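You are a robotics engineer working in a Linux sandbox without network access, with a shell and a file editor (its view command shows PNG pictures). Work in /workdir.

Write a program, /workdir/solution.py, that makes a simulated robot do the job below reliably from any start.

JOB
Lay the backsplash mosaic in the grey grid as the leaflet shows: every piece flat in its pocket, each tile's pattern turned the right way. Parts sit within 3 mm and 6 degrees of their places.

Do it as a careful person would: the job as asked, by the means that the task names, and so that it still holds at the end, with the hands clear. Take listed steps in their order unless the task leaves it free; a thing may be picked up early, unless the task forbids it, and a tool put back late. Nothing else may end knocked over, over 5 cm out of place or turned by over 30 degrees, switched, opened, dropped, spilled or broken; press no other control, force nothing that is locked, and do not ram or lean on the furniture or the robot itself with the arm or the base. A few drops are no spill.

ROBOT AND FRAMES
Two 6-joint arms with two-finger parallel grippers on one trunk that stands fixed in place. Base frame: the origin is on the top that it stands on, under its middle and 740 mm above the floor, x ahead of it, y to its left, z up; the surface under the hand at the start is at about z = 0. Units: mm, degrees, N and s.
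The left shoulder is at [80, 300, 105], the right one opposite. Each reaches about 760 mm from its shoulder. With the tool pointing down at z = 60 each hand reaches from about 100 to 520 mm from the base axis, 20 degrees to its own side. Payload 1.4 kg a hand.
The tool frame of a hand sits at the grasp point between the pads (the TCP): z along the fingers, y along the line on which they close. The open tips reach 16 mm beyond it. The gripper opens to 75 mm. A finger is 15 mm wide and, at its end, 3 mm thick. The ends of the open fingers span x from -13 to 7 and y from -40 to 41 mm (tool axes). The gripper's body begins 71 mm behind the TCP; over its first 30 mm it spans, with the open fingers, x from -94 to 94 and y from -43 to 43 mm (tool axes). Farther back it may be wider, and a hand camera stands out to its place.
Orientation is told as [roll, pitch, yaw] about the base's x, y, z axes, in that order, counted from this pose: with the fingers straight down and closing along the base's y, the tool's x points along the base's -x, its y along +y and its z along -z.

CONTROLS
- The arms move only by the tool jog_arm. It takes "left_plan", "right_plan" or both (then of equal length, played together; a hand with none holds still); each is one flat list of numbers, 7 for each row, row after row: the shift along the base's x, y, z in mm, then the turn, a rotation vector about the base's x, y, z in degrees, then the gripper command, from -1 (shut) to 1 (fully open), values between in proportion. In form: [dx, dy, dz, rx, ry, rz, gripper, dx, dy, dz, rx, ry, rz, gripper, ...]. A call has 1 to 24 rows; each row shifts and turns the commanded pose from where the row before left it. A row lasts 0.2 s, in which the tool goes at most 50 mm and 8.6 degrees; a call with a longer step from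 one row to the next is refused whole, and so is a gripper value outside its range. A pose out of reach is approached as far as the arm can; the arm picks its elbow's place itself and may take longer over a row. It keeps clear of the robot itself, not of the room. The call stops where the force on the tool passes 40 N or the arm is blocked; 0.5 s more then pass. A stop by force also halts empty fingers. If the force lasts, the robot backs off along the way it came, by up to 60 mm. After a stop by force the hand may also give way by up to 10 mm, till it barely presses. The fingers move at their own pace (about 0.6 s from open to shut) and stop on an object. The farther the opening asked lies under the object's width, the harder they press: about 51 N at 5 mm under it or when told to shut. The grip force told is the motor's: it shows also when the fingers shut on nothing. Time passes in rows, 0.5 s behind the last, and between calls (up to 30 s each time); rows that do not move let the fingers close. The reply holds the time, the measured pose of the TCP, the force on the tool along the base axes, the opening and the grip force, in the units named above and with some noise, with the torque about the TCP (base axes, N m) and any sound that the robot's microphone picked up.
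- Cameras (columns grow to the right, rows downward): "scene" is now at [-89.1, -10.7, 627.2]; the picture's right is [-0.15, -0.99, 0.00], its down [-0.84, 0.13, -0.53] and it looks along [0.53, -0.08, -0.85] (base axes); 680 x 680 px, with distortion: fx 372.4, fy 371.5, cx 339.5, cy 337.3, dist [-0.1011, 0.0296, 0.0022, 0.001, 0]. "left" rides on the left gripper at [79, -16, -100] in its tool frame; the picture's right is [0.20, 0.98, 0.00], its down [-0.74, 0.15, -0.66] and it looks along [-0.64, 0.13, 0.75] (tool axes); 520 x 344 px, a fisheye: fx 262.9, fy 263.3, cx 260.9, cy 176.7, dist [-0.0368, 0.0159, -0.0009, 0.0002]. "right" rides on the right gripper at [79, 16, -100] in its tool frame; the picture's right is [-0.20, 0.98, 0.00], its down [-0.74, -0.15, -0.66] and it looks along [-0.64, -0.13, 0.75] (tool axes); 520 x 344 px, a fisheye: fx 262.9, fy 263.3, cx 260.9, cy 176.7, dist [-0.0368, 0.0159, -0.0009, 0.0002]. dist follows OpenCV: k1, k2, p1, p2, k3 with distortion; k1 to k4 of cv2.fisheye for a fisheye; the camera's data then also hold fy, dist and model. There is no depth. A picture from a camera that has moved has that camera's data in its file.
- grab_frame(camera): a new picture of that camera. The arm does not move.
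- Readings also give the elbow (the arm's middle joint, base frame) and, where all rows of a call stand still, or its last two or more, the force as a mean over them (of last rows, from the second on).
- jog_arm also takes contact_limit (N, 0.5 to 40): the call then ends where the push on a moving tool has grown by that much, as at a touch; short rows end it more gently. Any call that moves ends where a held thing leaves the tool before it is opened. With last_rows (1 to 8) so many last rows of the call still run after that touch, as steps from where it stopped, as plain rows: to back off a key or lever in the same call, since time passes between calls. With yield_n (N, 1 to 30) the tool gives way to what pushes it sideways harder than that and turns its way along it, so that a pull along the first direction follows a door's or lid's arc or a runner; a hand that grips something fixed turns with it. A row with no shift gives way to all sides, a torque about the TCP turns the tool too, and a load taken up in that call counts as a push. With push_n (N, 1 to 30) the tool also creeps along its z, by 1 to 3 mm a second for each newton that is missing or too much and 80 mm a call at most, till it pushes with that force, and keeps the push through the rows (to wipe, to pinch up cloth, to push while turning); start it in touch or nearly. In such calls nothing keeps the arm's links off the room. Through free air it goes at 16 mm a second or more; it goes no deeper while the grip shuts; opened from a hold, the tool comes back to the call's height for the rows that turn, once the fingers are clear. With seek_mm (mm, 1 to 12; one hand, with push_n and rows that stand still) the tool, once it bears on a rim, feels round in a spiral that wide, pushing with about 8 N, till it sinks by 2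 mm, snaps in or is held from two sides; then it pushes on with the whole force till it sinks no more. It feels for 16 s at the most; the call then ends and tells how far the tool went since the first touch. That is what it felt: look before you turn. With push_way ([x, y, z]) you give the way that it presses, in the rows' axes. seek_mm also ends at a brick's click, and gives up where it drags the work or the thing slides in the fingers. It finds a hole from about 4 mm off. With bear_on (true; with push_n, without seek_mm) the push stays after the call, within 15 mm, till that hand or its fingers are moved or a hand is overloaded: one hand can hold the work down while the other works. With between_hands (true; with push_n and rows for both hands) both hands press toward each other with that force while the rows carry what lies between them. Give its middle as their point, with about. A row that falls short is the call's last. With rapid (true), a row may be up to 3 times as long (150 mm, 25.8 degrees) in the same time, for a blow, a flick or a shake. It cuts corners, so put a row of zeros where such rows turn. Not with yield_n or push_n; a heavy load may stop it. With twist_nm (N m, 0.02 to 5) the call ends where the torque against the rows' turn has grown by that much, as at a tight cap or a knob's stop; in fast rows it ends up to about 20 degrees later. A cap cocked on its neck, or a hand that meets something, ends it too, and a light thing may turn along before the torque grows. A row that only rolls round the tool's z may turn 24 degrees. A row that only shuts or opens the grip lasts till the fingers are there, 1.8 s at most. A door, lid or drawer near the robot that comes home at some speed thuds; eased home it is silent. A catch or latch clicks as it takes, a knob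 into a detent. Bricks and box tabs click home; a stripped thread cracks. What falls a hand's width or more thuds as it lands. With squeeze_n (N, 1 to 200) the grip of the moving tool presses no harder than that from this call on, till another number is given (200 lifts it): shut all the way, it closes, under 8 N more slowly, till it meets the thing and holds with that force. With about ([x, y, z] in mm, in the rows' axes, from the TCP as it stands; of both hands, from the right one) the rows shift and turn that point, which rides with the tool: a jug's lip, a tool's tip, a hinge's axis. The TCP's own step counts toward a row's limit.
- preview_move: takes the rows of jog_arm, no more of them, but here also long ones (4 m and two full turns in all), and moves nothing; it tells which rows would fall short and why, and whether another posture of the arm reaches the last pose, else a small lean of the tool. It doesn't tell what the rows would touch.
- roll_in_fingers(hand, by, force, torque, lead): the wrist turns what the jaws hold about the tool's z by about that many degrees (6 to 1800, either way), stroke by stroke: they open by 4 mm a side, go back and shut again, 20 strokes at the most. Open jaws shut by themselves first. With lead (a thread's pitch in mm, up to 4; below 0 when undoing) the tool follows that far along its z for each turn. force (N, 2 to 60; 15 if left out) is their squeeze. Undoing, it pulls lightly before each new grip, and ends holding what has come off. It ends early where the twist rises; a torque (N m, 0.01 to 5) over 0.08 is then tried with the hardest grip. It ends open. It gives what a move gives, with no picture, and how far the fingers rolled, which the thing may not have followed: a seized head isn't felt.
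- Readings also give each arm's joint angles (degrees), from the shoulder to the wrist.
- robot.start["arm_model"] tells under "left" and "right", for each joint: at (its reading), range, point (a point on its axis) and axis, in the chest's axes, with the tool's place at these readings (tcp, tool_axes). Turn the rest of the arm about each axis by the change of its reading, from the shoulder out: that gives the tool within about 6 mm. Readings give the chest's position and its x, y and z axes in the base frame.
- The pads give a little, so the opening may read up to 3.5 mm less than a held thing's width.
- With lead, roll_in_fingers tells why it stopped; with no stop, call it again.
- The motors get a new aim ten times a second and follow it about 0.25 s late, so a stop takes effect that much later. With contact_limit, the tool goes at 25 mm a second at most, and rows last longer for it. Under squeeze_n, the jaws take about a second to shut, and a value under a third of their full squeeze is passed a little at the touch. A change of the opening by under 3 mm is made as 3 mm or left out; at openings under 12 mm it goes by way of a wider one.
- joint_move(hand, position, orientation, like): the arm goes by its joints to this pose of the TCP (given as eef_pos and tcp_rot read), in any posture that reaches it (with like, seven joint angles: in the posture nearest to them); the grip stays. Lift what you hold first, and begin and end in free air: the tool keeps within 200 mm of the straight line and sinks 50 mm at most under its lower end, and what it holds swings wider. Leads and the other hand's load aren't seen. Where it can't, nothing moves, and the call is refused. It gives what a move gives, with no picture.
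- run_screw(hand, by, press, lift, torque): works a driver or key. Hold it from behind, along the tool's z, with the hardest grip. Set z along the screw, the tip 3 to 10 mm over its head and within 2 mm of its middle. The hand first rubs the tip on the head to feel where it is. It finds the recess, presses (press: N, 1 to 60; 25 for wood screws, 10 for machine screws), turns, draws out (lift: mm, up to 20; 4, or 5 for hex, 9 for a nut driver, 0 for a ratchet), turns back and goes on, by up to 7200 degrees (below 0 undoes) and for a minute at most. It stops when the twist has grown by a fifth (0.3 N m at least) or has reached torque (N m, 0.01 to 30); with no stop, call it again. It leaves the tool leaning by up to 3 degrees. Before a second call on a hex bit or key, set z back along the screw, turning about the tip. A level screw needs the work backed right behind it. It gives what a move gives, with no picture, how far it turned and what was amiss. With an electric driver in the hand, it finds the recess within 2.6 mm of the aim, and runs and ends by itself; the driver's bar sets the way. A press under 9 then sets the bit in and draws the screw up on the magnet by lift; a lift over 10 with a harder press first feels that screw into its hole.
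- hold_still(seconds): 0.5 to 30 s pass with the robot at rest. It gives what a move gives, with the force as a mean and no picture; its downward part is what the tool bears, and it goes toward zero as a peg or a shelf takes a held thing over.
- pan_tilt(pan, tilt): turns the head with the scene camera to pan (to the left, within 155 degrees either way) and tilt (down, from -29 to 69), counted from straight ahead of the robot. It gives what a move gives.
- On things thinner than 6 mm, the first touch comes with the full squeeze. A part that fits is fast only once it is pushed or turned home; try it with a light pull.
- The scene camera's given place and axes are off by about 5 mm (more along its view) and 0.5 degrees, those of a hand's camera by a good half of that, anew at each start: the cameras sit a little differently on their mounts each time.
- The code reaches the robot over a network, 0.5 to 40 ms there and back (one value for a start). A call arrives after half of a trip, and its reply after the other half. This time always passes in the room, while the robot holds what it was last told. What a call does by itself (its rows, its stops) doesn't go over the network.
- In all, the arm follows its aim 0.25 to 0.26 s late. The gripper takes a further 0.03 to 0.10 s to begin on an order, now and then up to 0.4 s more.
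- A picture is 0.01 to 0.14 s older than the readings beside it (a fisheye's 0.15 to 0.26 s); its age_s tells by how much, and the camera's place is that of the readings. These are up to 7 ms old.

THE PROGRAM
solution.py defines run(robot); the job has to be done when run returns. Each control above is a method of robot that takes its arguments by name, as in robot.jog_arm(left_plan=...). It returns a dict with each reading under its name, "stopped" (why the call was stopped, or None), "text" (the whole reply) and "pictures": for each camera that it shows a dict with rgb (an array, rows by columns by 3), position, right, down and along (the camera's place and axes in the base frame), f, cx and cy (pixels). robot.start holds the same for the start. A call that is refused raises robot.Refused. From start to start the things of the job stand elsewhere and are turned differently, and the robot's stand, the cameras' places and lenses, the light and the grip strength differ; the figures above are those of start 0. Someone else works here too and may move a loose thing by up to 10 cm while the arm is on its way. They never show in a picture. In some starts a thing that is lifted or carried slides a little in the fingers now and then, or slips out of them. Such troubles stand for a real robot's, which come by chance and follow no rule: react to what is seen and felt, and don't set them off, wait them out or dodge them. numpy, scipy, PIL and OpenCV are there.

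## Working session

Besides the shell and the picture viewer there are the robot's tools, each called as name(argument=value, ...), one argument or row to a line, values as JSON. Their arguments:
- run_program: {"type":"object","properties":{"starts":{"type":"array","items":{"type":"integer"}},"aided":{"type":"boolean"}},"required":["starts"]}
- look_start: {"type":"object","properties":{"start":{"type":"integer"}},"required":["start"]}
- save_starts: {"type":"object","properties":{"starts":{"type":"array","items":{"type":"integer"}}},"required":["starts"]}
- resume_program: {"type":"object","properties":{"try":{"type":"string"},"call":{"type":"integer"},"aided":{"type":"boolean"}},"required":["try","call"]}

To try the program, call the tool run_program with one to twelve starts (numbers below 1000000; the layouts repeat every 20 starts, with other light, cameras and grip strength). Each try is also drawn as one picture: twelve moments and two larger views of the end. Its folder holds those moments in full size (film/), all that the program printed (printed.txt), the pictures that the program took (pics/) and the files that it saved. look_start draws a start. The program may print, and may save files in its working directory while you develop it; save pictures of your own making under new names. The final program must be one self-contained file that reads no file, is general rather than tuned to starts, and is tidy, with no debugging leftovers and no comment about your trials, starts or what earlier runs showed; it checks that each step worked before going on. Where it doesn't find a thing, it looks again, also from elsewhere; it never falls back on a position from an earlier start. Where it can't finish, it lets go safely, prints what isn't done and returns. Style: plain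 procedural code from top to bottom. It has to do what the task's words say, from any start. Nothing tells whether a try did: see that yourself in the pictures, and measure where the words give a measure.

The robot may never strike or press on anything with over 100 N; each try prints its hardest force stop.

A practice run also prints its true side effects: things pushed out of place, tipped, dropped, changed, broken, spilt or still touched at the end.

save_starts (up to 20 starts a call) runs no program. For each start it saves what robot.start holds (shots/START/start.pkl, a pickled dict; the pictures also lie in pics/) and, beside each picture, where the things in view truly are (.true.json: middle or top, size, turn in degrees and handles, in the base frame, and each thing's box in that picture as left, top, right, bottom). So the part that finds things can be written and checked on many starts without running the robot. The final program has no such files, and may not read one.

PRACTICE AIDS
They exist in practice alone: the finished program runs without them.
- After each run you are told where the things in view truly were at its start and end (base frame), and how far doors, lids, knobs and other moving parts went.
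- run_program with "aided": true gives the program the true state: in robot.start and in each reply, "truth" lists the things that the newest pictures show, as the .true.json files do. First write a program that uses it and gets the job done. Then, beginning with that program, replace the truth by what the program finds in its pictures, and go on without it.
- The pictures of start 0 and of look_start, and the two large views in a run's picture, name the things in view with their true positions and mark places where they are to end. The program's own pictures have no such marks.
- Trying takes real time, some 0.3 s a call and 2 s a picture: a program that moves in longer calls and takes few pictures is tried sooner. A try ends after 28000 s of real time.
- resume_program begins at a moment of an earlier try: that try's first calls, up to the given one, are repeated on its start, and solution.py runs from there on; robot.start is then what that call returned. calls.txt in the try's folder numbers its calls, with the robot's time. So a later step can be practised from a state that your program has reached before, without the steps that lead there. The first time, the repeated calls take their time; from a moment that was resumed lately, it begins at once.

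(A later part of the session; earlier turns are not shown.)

```bash
cd /workdir && ls && wc -l src/*.py && cat src/a_base.py
```

```text
dev
keep
log.txt
pics
runs
shots
solution.py
src
src_v1
src_v2
src_v3
src_v4
src_v5
src_v6
src_v7
src_v8
src_v9
start0
   271 src/a_base.py
   420 src/b_vision.py
   437 src/c_arm.py
   817 src/d_job.py
  1945 total
"""Lay the backsplash mosaic of the leaflet in the grey grid.

The head camera finds the grid and the pieces. Each arm is then calibrated on the grid with its hand
camera, and every piece is picked, lowered into its pocket and checked under that camera.
Poses are 4 x 4 matrices in the base frame; units are mm and degrees.
"""
from functools import lru_cache
from itertools import combinations, permutations, product

import cv2
import numpy as np
from scipy.fft import irfft2, next_fast_len, rfft2
from scipy.ndimage import gaussian_filter1d
from scipy.optimize import linear_sum_assignment, lsq_linear
from scipy.spatial.transform import Rotation

# The things of the job. A piece's frame lies in the middle of its top face, the grid's on its floor.
TILES = ('blue', 'yellow', 'green', 'red')
STRIPS = ('long', 'short')
CORNERS = ('corner', 'toppled')  # a corner piece that stands, and one that lies on its side
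SIZE = {'long': (204, 16, 15), 'short': (152, 16, 15), 'corner': (16, 16, 19), 'toppled': (19, 16, 16),
        **{kind: (48, 48, 10) for kind in TILES}}
TILE_ROUNDING, CORNER_ROUNDING = 0.8, 1.5
STRIP_RIM = np.array([0.3, 0.3, 1.4])  # how far in and down from its edges a strip's bright top seems to end
SYMMETRY = {'grid': 180, 'long': 180, 'short': 180, 'corner': 90, 'toppled': 180, **{kind: 360 for kind in TILES}}
COLOUR = {'blue': (45, 80, 160), 'yellow': (215, 165, 45), 'green': (50, 135, 90), 'red': (175, 55, 50),
          'long': (220, 218, 205), 'short': (220, 218, 205), 'corner': (45, 45, 48), 'toppled': (45, 45, 48),
          'grid': (115, 130, 145), 'leaflet': (185, 190, 198), 'white': (225, 225, 215), 'wood': (180, 158, 115)}
SIDE_LIGHT = (0.64, 0.59, 0.48)
BOARD, STAND, FLOOR, RIM = 12.0, 19.0, 16.0, 21.0
GRID_INSIDE, GRID_OUTSIDE, BOARD_OUTSIDE = (99.0, 125.1), (105.8, 131.9), (160, 435)
RIBS_X, RIBS_Y = (-78, -26, 26, 78), (-104, -52, 0, 52, 104)
LEAFLET, LEAFLET_TILT, LEAFLET_FOOT = (150, 211), 60, 4.7

# The leaflet's steps: kind, place in the grid and turn of each piece.
STEPS = (
    (('blue', 52, 78, 180), ('yellow', 52, 26, 180), ('yellow', 52, -26, 90), ('blue', 52, -78, 90)),
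    (('green', 0, 78, 0), ('red', 0, 26, 180), ('red', 0, -26, 0), ('green', 0, -78, 180)),
    (('blue', -52, 78, -90), ('yellow', -52, 26, -90), ('yellow', -52, -26, 0), ('blue', -52, -78, 0)),
    (('short', 0, 114, 0), ('short', 0, -114, 0), ('long', 88, 0, 90), ('long', -88, 0, 90)),
    (('corner', 88, 114, 0), ('corner', 88, -114, 0), ('corner', -88, 114, 0), ('corner', -88, -114, 0)),
)

# The hand, in tool axes. The points of a finger and its slide are x, distance outward from its pad, and z.
DOWN = np.diag([-1.0, 1.0, -1.0])
OPEN = 75.0
FINGER_EDGES = (((6.02, 2.92, 16), (6.54, 7.42, -11.71), 1), ((6.54, 7.42, -11.71), (6.64, 21.13, -45), 1),
                ((-6.89, 0, 16), (-47.9, 0, -40), -1), ((6.02, 0, 16), (-6.89, 0, 16), -1))
FINGER_PARTS = (((6, 0, 16), (6, 3, 16), (-7, 0, 16), (-7, 3, 16),
                 (7, 0, -12), (7, 7.5, -12), (-27, 0, -12), (-27, 6, -12)),
                ((7, 0, -12), (7, 7.5, -12), (-27, 0, -12), (-27, 6, -12), (7, 0, -48), (7, 26, -48),
                 (-52, 0, -48), (7, 0, -75), (7, 26, -75), (-52, 0, -75)))
FINGER_SLIDE = ((7, 26, -48), (-94, 26, -54), (-94, 26, -75), (-20, 35, -70))
HAND_BODY = ((20, 43, -71), (-94, 43, -71), (-94, 43, -101), (100, 32, -83), (100, 32, -115))
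TIP = (-0.4, 0, 16)
JOINTS = [0, 1, 3, 4, 5, 6]
LAG = np.array([0.07, 0.22, 0.1, 0.33, 0.4, 0.55])  # by how much friction holds each joint back

# Heights: of the hand over a piece while it looks, of a carried piece's underside, and of things beside the board.
HOVER, CARRY, CLUTTER = 45, 47, 175


# ---------------------------------------------------------------- geometry

def pose_of(place=(0, 0, 0), turn=(0, 0, 0)):
    """The pose with this place and this rotation vector."""
    pose = np.eye(4)
    pose[:3, :3] = Rotation.from_rotvec(np.radians(turn)).as_matrix()
    pose[:3, 3] = place
    return pose


def pose_with_axes(place, axes):
    return pose_of(place, Rotation.from_matrix(np.transpose(axes)).as_rotvec(degrees=True))


def level_pose(place, yaw):
    return pose_of(place, (0, 0, yaw))


def inverse(pose):
    return np.linalg.inv(pose)


def apply(pose, points):
    return np.asarray(points, float) @ pose[:3, :3].T + pose[:3, 3]


def difference(a, b):
    """Shift and rotation vector that lead from pose b to pose a."""
    turn = Rotation.from_matrix(a[:3, :3] @ b[:3, :3].T).as_rotvec()
    return np.r_[a[:3, 3] - b[:3, 3], np.degrees(turn)]


def motion_about(pivot, change):
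    """The motion that shifts the pivot by change[:3] and turns about it by change[3:]."""
    motion = pose_of(turn=change[3:])
    motion[:3, 3] = pivot + change[:3] - motion[:3, :3] @ pivot
    return motion


def raised(pose, height):
    return pose_of((0, 0, height)) @ pose


def turned_towards(pose, reference, period):
    """The pose turned about its own z by whole periods, to come nearest to the reference."""
    turn = yaw_of(inverse(reference) @ pose)
    return pose @ level_pose((0, 0, 0), wrapped(turn, period) - turn)


def yaw_of(pose):
    return np.degrees(np.arctan2(pose[1, 0], pose[0, 0]))


def tilt_of(pose):
    return np.degrees(np.arccos(np.clip(pose[2, 2], -1, 1)))


def wrapped(angle, period=360):
    return (angle + period / 2) % period - period / 2


def unit(vectors):
    return vectors / (np.linalg.norm(vectors, axis=-1, keepdims=True) + 1e-12)


def filled(corners, steps):
    """Points along all the lines between these corners."""
    corners = np.array(corners, float)
    return np.vstack([(corners[:, None] * (steps - k) + corners * k).reshape(-1, 3) / steps for k in range(1, steps // 2 + 1)])


def spread(*sigmas):
    return np.diag(np.square(sigmas, dtype=float))


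# ---------------------------------------------------------------- what the things look like

def is_white(kind, x, y):
    """Where a tile's pattern is white."""
    if kind == 'blue':
        return np.abs(np.hypot(x - 24, y - 24) - 26.15) < 9.75
    if kind == 'red':
        return np.abs(np.hypot(x, y - 24) - 13.7) < 7.1
    if kind == 'yellow':
        return x + y > 6.05
    if kind == 'green':
        return (np.abs(x) < 20.1) & (y < 20 - 1.25 * np.abs(x)) & (y > 4.05 - 1.205 * np.abs(x))
    return np.zeros(np.shape(x), bool)


@lru_cache(None)
def blocks(kind):
    """The boxes that a thing is made of, as lowest and highest corner."""
    if kind == 'leaflet':
        return [(-np.r_[LEAFLET, 0.5], np.r_[LEAFLET, 0])]
    if kind != 'grid':
        x, y, z = np.array(SIZE[kind]) * (0.5, 0.5, 1)
        return [(np.array([-x, -y, -z]), np.array([x, y, 0]))]
    (ix, iy), (ox, oy), rim = GRID_INSIDE, GRID_OUTSIDE, RIM - FLOOR
    corners = [((-ox, -oy, BOARD - FLOOR), (ox, oy, 0))]
    for s in (-1, 1):
        corners += [((s * ix, -oy, 0), (s * ox, oy, rim)), ((-ix, s * iy, 0), (ix, s * oy, rim))]
    return [(np.minimum(a, b), np.maximum(a, b)) for a, b in corners]


def line(a, b, trust=1.0, margin=2.0, spacing=2.2, rib=False, bulge=(0, 0, 0)):
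    """Samples along an edge: point, direction, bulge, how far it can be trusted, and whether it is a rib's flank.

    The points of a rounded edge lie on its axis, and the bulge leads from there to the middle of the rounding.
    """
    a, b = np.array(a, float), np.array(b, float)
    length, way = np.linalg.norm(b - a), unit(b - a)
    along = np.linspace(margin, length - margin, max(3, int(length / spacing)))
    return np.c_[a + along[:, None] * way, np.tile(np.r_[way, bulge, trust, rib], (len(along), 1))]


def rectangle(x, y, z, trust=1.0, spacing=2.2):
    corners = [(x, y, z), (-x, y, z), (-x, -y, z), (x, -y, z)]
    return [line(corners[i - 1], corners[i], trust, spacing=spacing) for i in range(4)]


def arc(x, y, radius, first, last, count):
    a = np.radians(np.linspace(first, last, count))
    return np.c_[x + radius * np.cos(a), y + radius * np.sin(a), 0 * a, -np.sin(a), np.cos(a),
                 np.tile((0, 0, 0, 0, 1, 0), (count, 1))]


@lru_cache(None)
def outline(kind):
    """Samples of all the edges of a thing. Edges at its foot lie in shadow and are trusted less."""
    if kind == 'grid':
        rim = RIM - FLOOR
        edges = rectangle(*GRID_OUTSIDE, rim, 1, 4) + rectangle(*GRID_INSIDE, rim, 0.9, 4)
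        edges += rectangle(*GRID_OUTSIDE, BOARD - FLOOR, 0.1, 4)
        for s in (-1, 1):
            edges += [line((x + s, -104 * s, 1.65), (x + s, 104 * s, 1.65), 0.4, 5, 6, True) for x in RIBS_X]
            edges += [line((78 * s, y + s, 1.65), (-78 * s, y + s, 1.65), 0.4, 5, 6, True) for y in RIBS_Y]
        return np.vstack(edges)
    if kind == 'leaflet':
        return np.vstack(rectangle(*LEAFLET, 0, 1, 8))
    if kind in STRIPS:
        x, y, z = np.array(SIZE[kind]) * (0.5, 0.5, 0) - STRIP_RIM
        return np.vstack([line((s * x, -y, z), (s * x, y, z), 1, 2.5, 1) for s in (-1, 1)]
                         + [line((-x, s * y, z), (x, s * y, z), 1, 4, 3.5) for s in (-1, 1)])
    half, middle, edges = np.array(SIZE[kind]) / 2 - TILE_ROUNDING, (0, 0, -SIZE[kind][2] / 2), []
    for axis, i, j in product(range(3), (-1, 1), (-1, 1)):
        way, side = np.roll((1, 0, 0), axis), np.roll((0, i, j), axis)
        edges.append(line(middle + half * (side - way), middle + half * (side + way), (0.15, 0.4, 1)[side[2] + 1],
                          1.2, 2.2 if half @ way > 10 else 1.2, bulge=TILE_ROUNDING * unit(side)))
    if kind == 'blue':
        edges += [arc(24, 24, 16.4, 188, 262, 10), arc(24, 24, 35.9, 184, 266, 22)]
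    if kind == 'red':
        edges += [arc(0, 24, 6.6, 195, 345, 10), arc(0, 24, 20.8, 186, 354, 28)]
    if kind == 'yellow':
        edges += [line((-17.95, 24, 0), (24, -17.95, 0), margin=4)]
    if kind == 'green':
        for side in (-20.1, 20.1):
            edges += [line((0, 20, 0), (side, -5.1, 0)), line((0, 4.05, 0), (side, -20.2, 0), margin=3),
                      line((side, -5.1, 0), (side, -20.2, 0), margin=3)]
    return np.vstack(edges)


@lru_cache(None)
def probes(kind):
    """For each half of each border of a corner piece's faces: five rows of points that lead inward, and the normal."""
    half, rows, normals = np.array(SIZE[kind]) / 2, [], []
    for (up, out, along), i, j, k in product(permutations(np.eye(3)), (-1, 1), (-1, 1), (-1, 1)):
        across = out @ half - np.array([1.3, 2.1, 3.1, 4.1, 5.1])[:, None, None]
        lengths = (along @ half - 2.2) * np.array([0.2, 0.55, 0.9])[:, None]
        rows.append(i * up * half + j * out * across + k * along * lengths - (0, 0, half[2]))
        normals.append(i * up)
    return np.array(rows), np.array(normals)


def footprint(kind):
    """Points all over a piece's underside."""
    return np.mgrid[-0.4:0.5:0.2, -0.4:0.5:0.2, -1:0].reshape(3, -1).T * SIZE[kind]


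def trace(eye, rays, things):
    """For each ray from the eye: the index of the thing that it meets (or -1), the colour and the distance."""
    who, far = np.full(len(rays), -1), np.full(len(rays), 1e9)
    colour = np.tile(np.array(COLOUR['wood'], float), (len(rays), 1))
    for index, thing in enumerate(things):
        kind, back = thing['kind'], inverse(thing['pose'])
        origin, ways = apply(back, eye), rays @ back[:3, :3].T
        near = np.flatnonzero(origin @ origin - (ways @ origin) ** 2 < np.sum(np.square(blocks(kind)[0][0])) + 99)
        ways = np.where(np.abs(ways[near]) < 1e-9, 1e-9, ways[near])
        for low, high in blocks(kind) if len(near) else ():
            t1, t2 = (low - origin) / ways, (high - origin) / ways
            entries = np.minimum(t1, t2)
            t = entries.max(1)
            hit = (t < np.maximum(t1, t2).min(1)) & (t > 0) & (t < far[near])
            face, point = entries[hit].argmax(1), origin + ways[hit] * t[hit, None]
            shade = np.where(face[:, None] == 2, 1, 0.6 if kind == 'grid' else SIDE_LIGHT) * COLOUR[kind]
            shade[(face == 2) & (point[:, 2] > -1) & is_white(kind, point[:, 0], point[:, 1])] = COLOUR['white']
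            who[near[hit]], colour[near[hit]], far[near[hit]] = index, shade, t[hit]
    return who, colour, far


def heights_under(points, things):
    """Height of the highest of the things, or else of the board or the table, at each point."""
    eye = np.r_[points[:, :2].mean(0), 1e4]
    rays = unit(points - eye)
    far = trace(eye, rays, things)[2]
    on_board = (np.abs(apply(inverse(things[0]['pose']), points)[:, :2]) < BOARD_OUTSIDE).all(1)
    return np.maximum(eye[2] + far * rays[:, 2], BOARD * on_board)
```

```bash
cd /workdir && cat src/b_vision.py | head -420
```

```text
# ---------------------------------------------------------------- pictures

def view_of(picture):
    """A picture with the pose that its camera reports and a map of the pixels that can be used."""
    pose = pose_with_axes(picture['position'], [picture['right'], picture['down'], picture['along']])
    image = picture['rgb'].astype(np.float32)
    return dict(picture, pose=pose, image=image, clear=np.ones(image.shape[:2], np.uint8))


def project(view, points):
    """Pixels of points of the base frame. Points far outside the view land off the picture."""
    x, y, z = np.moveaxis(apply(inverse(view['pose']), points), -1, 0)
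    k, off_axis = view['dist'], np.hypot(x, y) + 1e-9
    if view['model'] == 'fisheye':
        angle = np.minimum(np.arctan2(off_axis, z), 1.5)
        scale = angle * np.polyval([k[3], k[2], k[1], k[0], 1], angle ** 2) / off_axis
        u, v = x * scale, y * scale
    else:
        z = np.maximum(z, off_axis / 2)
        x, y = x / z, y / z
        r2 = x * x + y * y
        scale = np.polyval([k[4], k[1], k[0], 1], r2)
        u = x * scale + 2 * k[2] * x * y + k[3] * (r2 + 2 * x * x)
        v = y * scale + 2 * k[3] * x * y + k[2] * (r2 + 2 * y * y)
    return np.stack([view['f'] * u + view['cx'], view['fy'] * v + view['cy']], -1)


def sample(image, pixels, method=cv2.INTER_LINEAR):
    return cv2.remap(image, pixels.astype(np.float32), None, method)


def disc(radius):
    return cv2.getStructuringElement(cv2.MORPH_ELLIPSE, (2 * radius + 1, 2 * radius + 1))


@lru_cache(64)
def finger_hulls(gap):
    """Points all over each convex part of the two fingers, in tool axes."""
    parts = [(np.array(part) + (0, gap / 2, 0)) * (1, side, 1) for part in FINGER_PARTS for side in (-1, 1)]
    return [filled(part, 3) for part in parts]


def mask_hand(view, mount, gap):
    """Strike the fingers, the gripper and the fisheye's dark corners from the usable pixels."""
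    hidden = np.zeros_like(view['clear'])
    for points in finger_hulls(gap):
        pixels = project(dict(view, pose=mount), points).round().astype(np.int32)
        cv2.fillConvexPoly(hidden, cv2.convexHull(pixels), 1)
    rows, columns = np.indices(hidden.shape)
    hidden[(np.hypot(columns - view['cx'], rows - view['cy']) > view['f']) | (rows > view['cy'] + 105)] = 1
    hidden[:1], hidden[:, :1], hidden[:, -1:] = 1, 1, 1
    view['clear'] = 1 - cv2.dilate(hidden, disc(3))


def tones(colours):
    """Brightness and two hues on a log scale, where light and colour cast only add a constant."""
    mix = np.array([[0.2, 0.2, 0.2], [1, -1, 0], [0.35, 0.35, -0.7]])
    return (np.log(np.maximum(colours, 0) + 15) @ mix.T).astype(np.float32)


def strip_faults(view, kind, pose):
    """In how many ways this isn't such a strip: it is whiter than either side, and goes on as far as its kind does."""
    along = np.r_[8:70:12, SIZE['long'][0] / 2 - np.array([12, 9, 6])]
    rows = [[(side * x, y, 0) for x in along] for y in (0, -24, 24) for side in (-1, 1)]
    pixels = project(view, apply(pose, rows))
    middle, left, right = tones(sample(view['image'], pixels))[..., 2].reshape(3, 2, -1)
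    clear = sample(view['clear'], pixels, cv2.INTER_NEAREST).reshape(3, 2, -1) > 0
    goes_on = np.median(middle[:, -3:], 1) < np.median(middle[:, :-3]) + 0.08
    whiter = (np.minimum(left, right) > middle + 0.04)[clear.all(0)]
    return np.where(clear[0, :, -3:].all(1), goes_on != (kind == 'long'), 0.2).sum() + (whiter.sum() < 0.4 * len(whiter))


def strip_brightness(view, kind, pose):
    """By how much a strip's top is brighter than what lies beside it."""
    rows = [[(x, y, 0) for x in np.linspace(-0.45, 0.45, 20) * SIZE[kind][0]] for y in (0, -24, 24)]
    pixels = project(view, apply(pose, rows))
    brightness = tones(sample(view['image'], pixels))[..., 0]
    clear = sample(view['clear'], pixels, cv2.INTER_NEAREST) > 0
    top, beside = brightness[0][clear[0]], brightness[1:][clear[1:]]
    return np.median(top) - np.median(beside) if len(top) and len(beside) else 0


def slid_to_end(view, kind, pose, doubt):
    """A strip's pose slid along itself, by not much more than the doubt, until its near end fits the picture.

    The brightness falls in two steps there: from the top to the end face, and from that to the dark grid.
    """
    side, slides, fit = np.sign(apply(inverse(pose), view['pose'][:3, 3])[0]), np.arange(-12, 12, 0.2), 0
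    for z, weight in ((-0.4, 1), (-13.5, 2)):
        rows = [[(side * (SIZE[kind][0] / 2 - 0.2 + slide), y, z) for slide in slides] for y in range(-4, 5, 2)]
        pixels = project(view, apply(pose, rows))
        fall = -gaussian_filter1d(tones(sample(view['image'], pixels))[..., 0].mean(0), 2, order=1)
        fit = fit + weight * np.maximum(fall, 0) ** 0.7 * (pixels[..., 1].min(0) > 5)
    return pose @ pose_of((side * slides[np.argmax(fit * np.exp(-0.5 * (slides / doubt) ** 2))], 0, 0))


def search(view, kind, centre, radius):
    """Level poses near the centre at which the picture looks like a thing of this kind: (score, pose), best first."""
    size = 2 * np.array(GRID_OUTSIDE) if kind == 'grid' else SIZE[kind][:2]
    length, eye = np.hypot(*size), view['pose'][:3, 3]
    step = 1.5 if kind in CORNERS else 2 if kind in TILES else 3 if kind in STRIPS else 5
    margin, reach = 5 if kind in CORNERS else 4, int(radius / step)
    half = int((length / 2 + 15) / step) + margin

    def plane(n):
        return np.asarray(centre) + step * np.moveaxis(np.mgrid[-n:n + 1, -n:n + 1, 0:1], 0, -1)[:, :, 0]

    def spectrum(a):
        return rfft2(a.astype(np.float32), shape, axes=(0, 1))

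    def sums(product):
        return irfft2(product, shape, axes=(0, 1))[:2 * reach + 1, :2 * reach + 1]

    pixels = project(view, plane(half + reach))
    shape = (next_fast_len(len(pixels), True),) * 2
    blur = max(0.3, 0.4 * step * view['f'] / np.linalg.norm(eye - centre))
    image = tones(sample(cv2.GaussianBlur(view['image'], None, blur), pixels))
    clear = sample(view['clear'], pixels, cv2.INTER_NEAREST)
    f_clear, f_image = spectrum(clear), spectrum(clear[..., None] * image)
    f_square = spectrum(clear * (image ** 2).sum(2))
    rays = unit(plane(half) - eye).reshape(-1, 3)
    yaws = np.arange(0, SYMMETRY[kind], 15 if length < 100 else 3) - 90
    scores = []
    for yaw in yaws:
        who, colour, _ = trace(eye, rays, [dict(kind=kind, pose=level_pose(centre, yaw))])
        body = (who == 0).astype(np.uint8).reshape(2 * half + 1, -1)
        weight = body + cv2.dilate(body, disc(margin))
        model = tones(cv2.GaussianBlur(colour.reshape(*body.shape, 3), None, 0.6))
        f_weight, f_model = spectrum(weight).conj(), spectrum(weight[..., None] * model).conj()
        count = np.maximum(sums(f_clear * f_weight), 1)
        seen, expected = sums(f_image * f_weight[..., None]), sums(f_clear[..., None] * f_model)
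        both = sums((f_image * f_model).sum(2)) - (seen * expected).sum(2) / count
        in_image = sums(f_square * f_weight) - (seen ** 2).sum(2) / count
        in_model = sums(f_clear * spectrum(weight * (model ** 2).sum(2)).conj()) - (expected ** 2).sum(2) / count
        in_model = np.maximum(in_model, 0.1)
        scale = np.sqrt(np.maximum(in_image, 0.15 * in_model) * in_model)
        scores.append(both / scale * np.clip(count / weight.sum() / 0.3 - 1, 0, 1))
    best, turn = np.max(scores, 0).astype(np.float32), yaws[np.argmax(scores, 0)]
    peaks = np.argwhere((best >= cv2.dilate(best, disc(3))) & (best > 0.35))
    found = [(float(best[i, j]), level_pose(plane(reach)[i, j], turn[i, j])) for i, j in peaks]
    if kind in STRIPS:
        found = [(score - 0.25 * strip_faults(view, kind, pose), pose) for score, pose in found]
    return sorted(found, key=lambda match: -match[0])[:6]


def edge_pixels(view, points, ways, across):
    """Pixels of edge samples, and the edges' normals in the picture on the side of 'across'."""
    pixels = project(view, points)
    tangent = unit(project(view, points + 0.2 * ways) - pixels)
    normal = np.c_[-tangent[:, 1], tangent[:, 0]]
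    return pixels, normal * np.sign(((project(view, points + 0.2 * across) - pixels) * normal).sum(1))[:, None]


def edge_samples(eye, thing):
    """A thing's edge samples in the base frame: point, direction, depth in its box, trust, and whether it is a rib's."""
    samples, pose = outline(thing['kind']), thing['pose']
    points, ways, bulge = apply(pose, samples[:, :3]), samples[:, 3:6] @ pose[:3, :3].T, samples[:, 6:9] @ pose[:3, :3].T
    # A rounded edge is seen where the rays graze it, or else as a crease along its middle.
    across, radius = unit(np.cross(points - eye, ways)), np.linalg.norm(bulge, axis=1)
    sideways, forward = (across * bulge).sum(1), (np.cross(across, ways) * bulge).sum(1)
    angle = np.degrees(np.arctan2(np.abs(sideways), forward)) * (radius > 0)
    points = points + np.where(angle[:, None] < 45, bulge, across * (np.sign(sideways) * radius)[:, None])
    depth = 0.45 * radius + np.linalg.norm(STRIP_RIM) * (thing['kind'] in STRIPS)
    # A face that is seen very obliquely mirrors the background, so its far edge doesn't show.
    return np.c_[points, ways, depth, samples[:, 9:]][angle < 120]


def visible_edges(view, things, chosen):
    """The edge samples of the chosen things that show in the picture and can't be mistaken for their neighbours."""
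    eye = view['pose'][:3, 3]
    parts = [edge_samples(eye, things[index]) for index in chosen]
    samples = np.c_[np.vstack(parts), np.repeat(chosen, [len(part) for part in parts])]
    samples = samples[sample(view['clear'], project(view, samples[None, :, :3]), cv2.INTER_NEAREST)[0] > 0]
    if len(samples) == 0:
        return dict(points=samples)
    points, ways, (depth, trust, rib, owner) = samples[:, :3], samples[:, 3:6], samples[:, 6:].T
    rays, distance = unit(points - eye), np.linalg.norm(points - eye, axis=1)
    across = np.cross(rays, ways)
    steps = np.array([-5, -2.5, -0.15, 0, 0.15, 2.5, 5])[:, None]
    fan = unit(rays + (steps / view['f'] + np.sign(steps) * depth / distance)[..., None] * unit(across))
    who, colour, far = (a.reshape(7, len(rays), *a.shape[1:]) for a in trace(eye, fan.reshape(-1, 3), things))
    # Beside a piece, the grid's floor lies in shadow.
    colour[(who == 0) & (owner > 0) & (eye[2] + far * fan[..., 2] < RIM - 0.5)] *= 0.5
    change, beside = colour[4] - colour[2], np.diff(colour, axis=0)[[0, 1, 4, 5]]
    contrast = np.linalg.norm(change, axis=1)
    distinct = ((np.linalg.norm(beside[1:3], axis=2) < 0.5 * contrast).all(0)
                & ((beside * change).sum(2) < 0.6 * contrast ** 2).all(0) & (contrast > 40))
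    shows = (far[3] > distance - 4) & (who[[2, 4]] == owner).any(0) & (np.linalg.norm(across, axis=1) > 0.25)
    keep = shows & np.where(rib, (who[1:6] == owner).all(0) & (across[:, 2] < 0.25 * rays[:, 2]), distinct)
    pixels, normal = edge_pixels(view, points[keep], ways[keep], unit(across[keep]))
    trust = trust * np.where((owner > 0) & (len(chosen) > 1), 0.3, 1)
    return dict(points=points[keep], pixels=pixels, normal=normal, trust=trust[keep], rib=rib[keep] > 0,
                owner=owner[keep],  # DEBUG
                before=colour[2][keep], after=colour[4][keep], inner=(who[2] == who[4])[keep])


def measure_edges(view, edges, reach):
    """How far along its normal each edge lies from where it is expected, in pixels, and how strong it is."""
    def slope(profile):
        return (profile[:, 4:] + profile[:, 3:-1] - profile[:, 1:-3] - profile[:, :-4]) / 2

    steps, normal = np.arange(-reach - 2, reach + 2.1, 0.5), edges['normal']
    pixels = edges['pixels'][:, None] + steps[:, None] * normal[:, None]
    tangent = np.c_[-normal[:, 1], normal[:, 0]][:, None]
    profile = np.mean([sample(view['image'], pixels + t * tangent, cv2.INTER_CUBIC) for t in (-1.2, 0, 1.2)], 0)
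    profile, steps, rows = np.maximum(profile, 0), steps[2:-2], np.arange(len(normal))
    before, after = edges['before'], edges['after']
    change = unit(after) - unit(before)
    same_hue = np.linalg.norm(change, axis=1) < 0.16
    plain = same_hue | (np.maximum(before[:, 2], after[:, 2]) > 200)
    change[plain] = (after - before)[plain] * (0.6, 0.8, 1)
    # A rib's flank shows as a dark line, which is a rising edge of the profile's slope.
    rib = edges['rib']
    profile[rib], change[rib] = np.maximum(128 + 5 * gaussian_filter1d(profile[rib], 2.5, axis=1, order=1), 0), 1
    score = (slope(profile) * unit(change)[:, None]).sum(2)
    # Which of a thing's own faces is the brighter depends on the light.
    crease = same_hue & edges['inner'] & ~rib
    score[crease] = np.maximum(score[crease], -0.7 * score[crease])
    middle = score[:, 2:-2]
    peaks = np.where((middle >= score[:, 1:-3]) & (middle > score[:, 3:-1]) & (middle > 3), middle, 0)
    at = np.argmax(peaks * np.exp(-0.5 * (steps[2:-2] / (reach + 0.5)) ** 2), axis=1)
    strength = peaks[rows, at]

    # Blur acts on the light itself, so the exact place is taken with the gamma undone.
    light = slope((profile / 255) ** 2.2)
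    light = (light * unit(light[rows, at + 2])[:, None]).sum(2)
    at = at + 1 + np.argmax([light[rows, at + k] for k in (1, 2, 3)], axis=0)
    a, b, c = light[rows, at - 1], light[rows, at], light[rows, at + 1]
    return steps[at] + np.clip(0.25 * (a - c) / np.minimum(a - 2 * b + c, -1e-9), -0.75, 0.75), strength


def edge_equations(view, edges, reach, pivot):
    """For each edge sample: how it moves with a motion about the pivot, its offset, strength and trust."""
    points = edges['points']
    if len(points) == 0:
        return np.zeros((0, 9))
    moved = project(view, points + 0.1 * np.eye(3)[:, None]) - edges['pixels']
    gradient = (moved * edges['normal']).sum(2).T / 0.1
    offset, strength = measure_edges(view, edges, reach)
    return np.c_[gradient, np.radians(np.cross(points - pivot, gradient)), offset, strength, edges['trust']]


def align(views, edges_after, pivot, covariance, reaches, start=np.zeros(6)):
    """The motion about the pivot that brings a model's edges onto those of the pictures.

    edges_after(view, motion) gives the model's edge samples; the covariance tells how far it may be expected to move.
    Gives the motion, its remaining covariance and the number and share of the edges that were found, or None.
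    """
    x, prior = np.array(start, float), np.linalg.inv(covariance)
    for reach in reaches:
        edges = [edges_after(view, motion_about(pivot, x)) for view in views]
        table = np.vstack([edge_equations(*seen, reach, pivot + x[:3]) for seen in zip(views, edges)])
        if len(table) < 6:
            return None
        design, (offset, strength, trust) = table[:, :6], table[:, 6:].T
        # Neighbouring samples share their errors, hence the large variance of a single one.
        certainty = trust / (0.8 ** 2 + (10 / (strength + 1e-3)) ** 2)
        # From afar, only the clearest edges can be told from their neighbours.
        certainty *= trust == 1 if reach > 6 else 1
        change = np.zeros(6)
        for width in np.geomspace(reach, max(0.6, reach / 4), 5):
            weight = certainty / (1 + ((offset - design @ change) / width) ** 2) ** 2
            information = design.T @ (design * weight[:, None]) + prior
            change = np.linalg.solve(information, design.T @ (weight * offset) - prior @ x)
        x = x + change
    found = (np.abs(offset - design @ change) < 1) & (strength > 0)
    return dict(motion=motion_about(pivot, x), covariance=np.linalg.inv(information), count=int(found.sum()),
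                edges=dict(offset=offset, rest=offset - design @ change, strength=strength, **{k: np.concatenate([e[k] for e in edges if k in e]) for k in ('pixels', 'normal', 'trust')}, view=np.repeat([v.get('number', 0) for v in views], [len(e['points']) for e in edges])), x=x,  # DEBUG
                share=np.average(found, weights=trust))


def align_things(views, things, chosen, pivot, covariance, reaches, start=np.zeros(6)):
    """Align the chosen things as one rigid group, while the others only hide and back them."""
    def edges_after(view, motion):
        moved = [dict(t, pose=motion @ t['pose']) if i in chosen else t for i, t in enumerate(things)]
        return visible_edges(view, moved, chosen)

    return align(views, edges_after, pivot, covariance, reaches, start)


def corner_scores(views, kind, turns, places):
    """How well a corner piece fits the pictures at each of these poses: about 1 where it lies, and below 0.5 elsewhere.

    Its glossy faces mirror their surroundings, so all that is asked is that they are smooth and end at their borders.
    """
    (rows, normals), total, weights = probes(kind), 0, 2 * len(views)
    normals, borders = normals @ turns.transpose(0, 2, 1), rows[:, 0, 1] @ turns.transpose(0, 2, 1) + places[:, None]
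    for view in views:
        facing = (normals * unit(view['pose'][:3, 3] - borders)).sum(2)
        weight = np.clip((facing - 0.15) / 0.35, 0, 1) * (0.3 + 0.7 * np.maximum(normals[..., 2], 0) ** 2)
        guess, border = np.nonzero(weight)
        pixels = project(view, rows[border].reshape(-1, 15, 3) @ turns[guess].transpose(0, 2, 1) + places[guess, None])
        weight = weight[guess, border] * sample(view['clear'], pixels, cv2.INTER_NEAREST).all(1)
        profile = sample(view['tones'], pixels).reshape(-1, 5, 3, 3).mean(2)
        change = np.diff(profile, axis=1) * np.outer((1.25, 1, 1, 1), (27, 10, 14))
        # The rounded rim is mostly brighter than the face.
        change[:, 0, 0] *= np.where(change[:, 0, 0] > 0, 0.6, 1)
        busy = 1 - 1 / (1 + (change ** 2).sum(2))
        total = total + np.bincount(guess, weight * (busy[:, 0] - busy[:, 2:].mean(1)), len(places))
        weights = weights + np.bincount(guess, weight, len(places))
    return 2.7 * total / weights


def align_corner(views, things, kind, pose, covariance):
    """The pose near this one at which a corner piece fits best, and its score, by a random search that narrows down."""
    random, root, half = np.random.default_rng(0), np.linalg.cholesky(covariance), np.array(SIZE[kind]) / 2
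    views = [dict(view, tones=cv2.GaussianBlur(tones(view['image']), None, 0.85)) for view in views]
    # Only on the grid is the height of the ground known well enough to keep the piece above it.
    ground = heights_under(apply(pose, footprint(kind)), things).min()
    ground = ground - 0.2 if ground > BOARD else -np.inf
    stride = np.minimum(0.5, np.array([1.2, 1.2, 1.2, 6, 6, 5]) / np.sqrt(np.diag(covariance)))
    kept, scores = np.zeros((0, 6)), []
    tries = random.normal(size=(600, 6)) @ root.T * np.linspace(0, 1.2, 600)[:, None]
    for step in range(11):
        turns = Rotation.from_rotvec(tries[:, 3:], degrees=True).as_matrix() @ pose[:3, :3]
        height = turns[:, 2, 2] * half[2] + np.abs(turns[:, 2]) @ (half - CORNER_ROUNDING) + CORNER_ROUNDING
        tries[:, 2] = np.maximum(tries[:, 2], ground + height - pose[2, 3])
        unlikely = 0.005 * (np.linalg.solve(root, tries.T) ** 2).sum(0)
        scores = np.r_[scores, corner_scores(views, kind, turns, pose[:3, 3] + tries[:, :3]) - unlikely]
        best = np.argsort(-scores)[:int(3 + 30 * 0.7 ** step)]
        kept, scores = np.vstack([kept, tries])[best], scores[best]
        tries = random.choice(kept, 200) + random.normal(size=(200, 6)) @ root.T * stride * 0.76 ** step
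    return motion_about(pose[:3, 3], kept[0]) @ pose, scores[0]


def whiteness(view, things):
    """Two maps of a hand's picture: what is white though none of these things is white there, and what isn't white."""
    rows, columns = np.indices(view['clear'].shape)[:, ::2, ::2]
    flat = np.dstack([(columns - view['cx']) / view['f'], (rows - view['cy']) / view['fy']])
    angles = np.linspace(0, 1.5, 60)
    angle = np.interp(np.linalg.norm(flat, axis=2), angles * np.polyval([*view['dist'][3::-1], 1], angles ** 2), angles)
    rays = np.dstack([unit(flat) * np.sin(angle)[..., None], np.cos(angle)]) @ view['pose'][:3, :3].T
    who, colour, _ = trace(view['pose'][:3, 3], rays.reshape(-1, 3), things)
    who, colour = who.reshape(rows.shape), colour.reshape(rays.shape)
    # The light and the camera's colour cast show in how the known things differ from their own colours.
    seen = tones(cv2.GaussianBlur(view['image'], None, 0.8))
    ground = (view['clear'][::2, ::2] > 0) & (who != 1) & (rays[..., 2] < -0.4)
    off = seen - np.median((seen[::2, ::2] - tones(colour))[ground], axis=0) - tones(np.array(COLOUR['long']))
    off = (np.minimum(off, (0, np.inf, np.inf)) - (0, 0, 0.02)) / (0.35, 0.06, 0.07)
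    white = np.clip(2.5 * np.exp(-0.5 * (off ** 2).sum(2)) - 0.5, 0, 1)
    known = (colour[..., 2] > 190) | np.isin(who, [i for i, thing in enumerate(things) if thing['kind'] in STRIPS])
    known = cv2.resize(cv2.dilate(known.astype(np.float32), disc(1)), white.shape[::-1])
    return (np.dstack([white * (1 - known), 1 - white]) * view['clear'][..., None]).astype(np.float32)


def strip_scores(views, kind, poses, count=50):
    """How much unexplained white a strip covers at each of these poses (x, y, z, pitch, yaw), less what isn't white."""
    along = ((np.arange(count) + 0.5) / count - 0.5) * SIZE[kind][0]
    beyond = np.sign(along) * (SIZE[kind][0] / 2 + 12) + along / 4
    # Rows of points on the top, beyond the ends and on the sides: x, y, z, normal, and what either map counts for.
    rows = [(along, y, -0.3, (0, 0, 1), (0.25, -0.25)) for y in (-6, -2, 2, 6)]
    rows += [(beyond, 0, -3, (0, 0, 1), (-0.3, 0))]
    rows += [(along, 8 * side, z, (0, side, 0), (0.33, -0.05)) for side in (-1, 1) for z in (-4, -11)]
    turns = Rotation.from_euler('yz', poses[:, 3:], degrees=True).as_matrix().transpose(0, 2, 1)
    points = np.array([(x, row[1], row[2]) for row in rows for x in row[0]]) @ turns + poses[:, None, :3]
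    normals, worth, total = np.array([row[3] for row in rows]) @ turns, np.array([row[4] for row in rows]), 0
    for view in views:
        # Each face counts by how much it hides of the ground.
        sight = view['pose'][:3, 3] - poses[:, :3]
        sight = sight / sight[:, 2:] * ((view['pose'][2, 3] - 30) / sight[:, 2:]) ** 2
        areas = np.clip((normals * sight[:, None]).sum(2), 0, [2] * 5 + [0.8] * 4)
        values = sample(view['white'], project(view, points)).reshape(len(poses), -1, count, 2).mean(2)
        total = total + ((values * worth).sum(2) * areas).sum(1)
    return total / len(views)


def find_strip(views, things, kind, pose):
    """The pose at which a strip best explains the white in the pictures, by a random search that narrows down.

    Its score is about 1 on wood, 0.5 on the mosaic, and below 0.2 where no strip of this length lies.
    """
    def changed(poses, changes):
        shifts = Rotation.from_euler('yz', poses[:, 3:], degrees=True).apply(changes[:, :3])
        return np.clip(poses + np.c_[shifts, changes[:, 3:]], start - reach, start + reach)

    random, slides = np.random.default_rng(0), np.outer(np.linspace(-30, 30, 40), (1, 0, 0, 0, 0))
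    start, reach = np.r_[pose[:2, 3], 33, 0, yaw_of(pose)], np.array([150, 150, 19, 20, 180])
    views = [dict(view, white=whiteness(view, things)) for view in views]
    changes = random.normal(size=(5000, 5)) * (60, 60, 7, 4, 50)
    changes[:, [0, 1, 4]] *= np.linspace(0, 1.2, 5000)[:, None] ** 0.7
    tries, kept, scores = changed(np.tile(start, (5000, 1)), changes), np.zeros((0, 5)), []
    for step in range(14):
        unlikely = 0.0004 * np.linalg.norm((tries - start)[:, :2], axis=1) + 0.003 * np.abs(tries[:, 3])
        rough = strip_scores(views, kind, tries) if step else strip_scores(views, kind, tries, 10) - 0.1
        scores = np.r_[scores, rough - unlikely]
        best = np.argsort(-scores)[:int(2 + 40 * 0.7 ** step)]
        kept, scores = np.vstack([kept, tries])[best], scores[best]
        changes = np.vstack([slides * 0.85 ** step, random.normal(size=(200, 5)) * (14, 4, 4, 4, 4) * 0.78 ** step])
        tries = changed(random.choice(kept, len(changes)), changes)
    slid = changed(np.tile(kept[0], (len(slides), 1)), slides)
    covered = {other: strip_scores(views, other, slid).max() * SIZE[other][0] for other in STRIPS}
    pose = level_pose(kept[0, :3], kept[0, 4]) @ pose_of(turn=(0, kept[0, 3], 0))
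    return pose, scores[0] * (covered[kind] > max(covered.values()) - 15)


def find_mount(view, nominal):
    """The camera's true pose on the hand, from the outline of the open fingers, or None."""
    view = dict(view, pose=nominal)
    parts = []
    for side in (-1, 1):
        for a, b, outward in FINGER_EDGES:
            a, b = (np.array([a, b]) + (0, OPEN / 2, 0)) * (1, side, 1)
            samples = line(a, b, 0.3 if a[2] - b[2] > 50 else 1)
            parts.append(np.c_[samples, np.tile((0, side * outward, 0), (len(samples), 1))])
        samples = line((6.02, side * OPEN / 2, 16), (6.02, side * (OPEN / 2 + 2.92), 16), margin=0.95)
        parts.append(np.c_[samples, np.tile((0, 0, 1), (len(samples), 1))])
    samples = np.vstack(parts)
    never = np.zeros(len(samples), bool)

    def edges_after(view, motion):
        points = apply(motion, samples[:, :3])
        pixels, normal = edge_pixels(view, points, samples[:, 3:6], samples[:, 11:])
        return dict(points=points, pixels=pixels, normal=normal, trust=samples[:, 9], rib=never, inner=never,
                    before=np.full(points.shape, 40.0), after=np.full(points.shape, 210.0))

    fit = align([view], edges_after, nominal[:3, 3], spread(3, 3, 3, 0.2, 0.2, 0.2), (20, 14, 8, 5, 3, 2, 2))
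    note('mount', view, fit)  # DEBUG
    return inverse(fit['motion']) @ nominal if fit and fit['share'] > 0.6 else None
```

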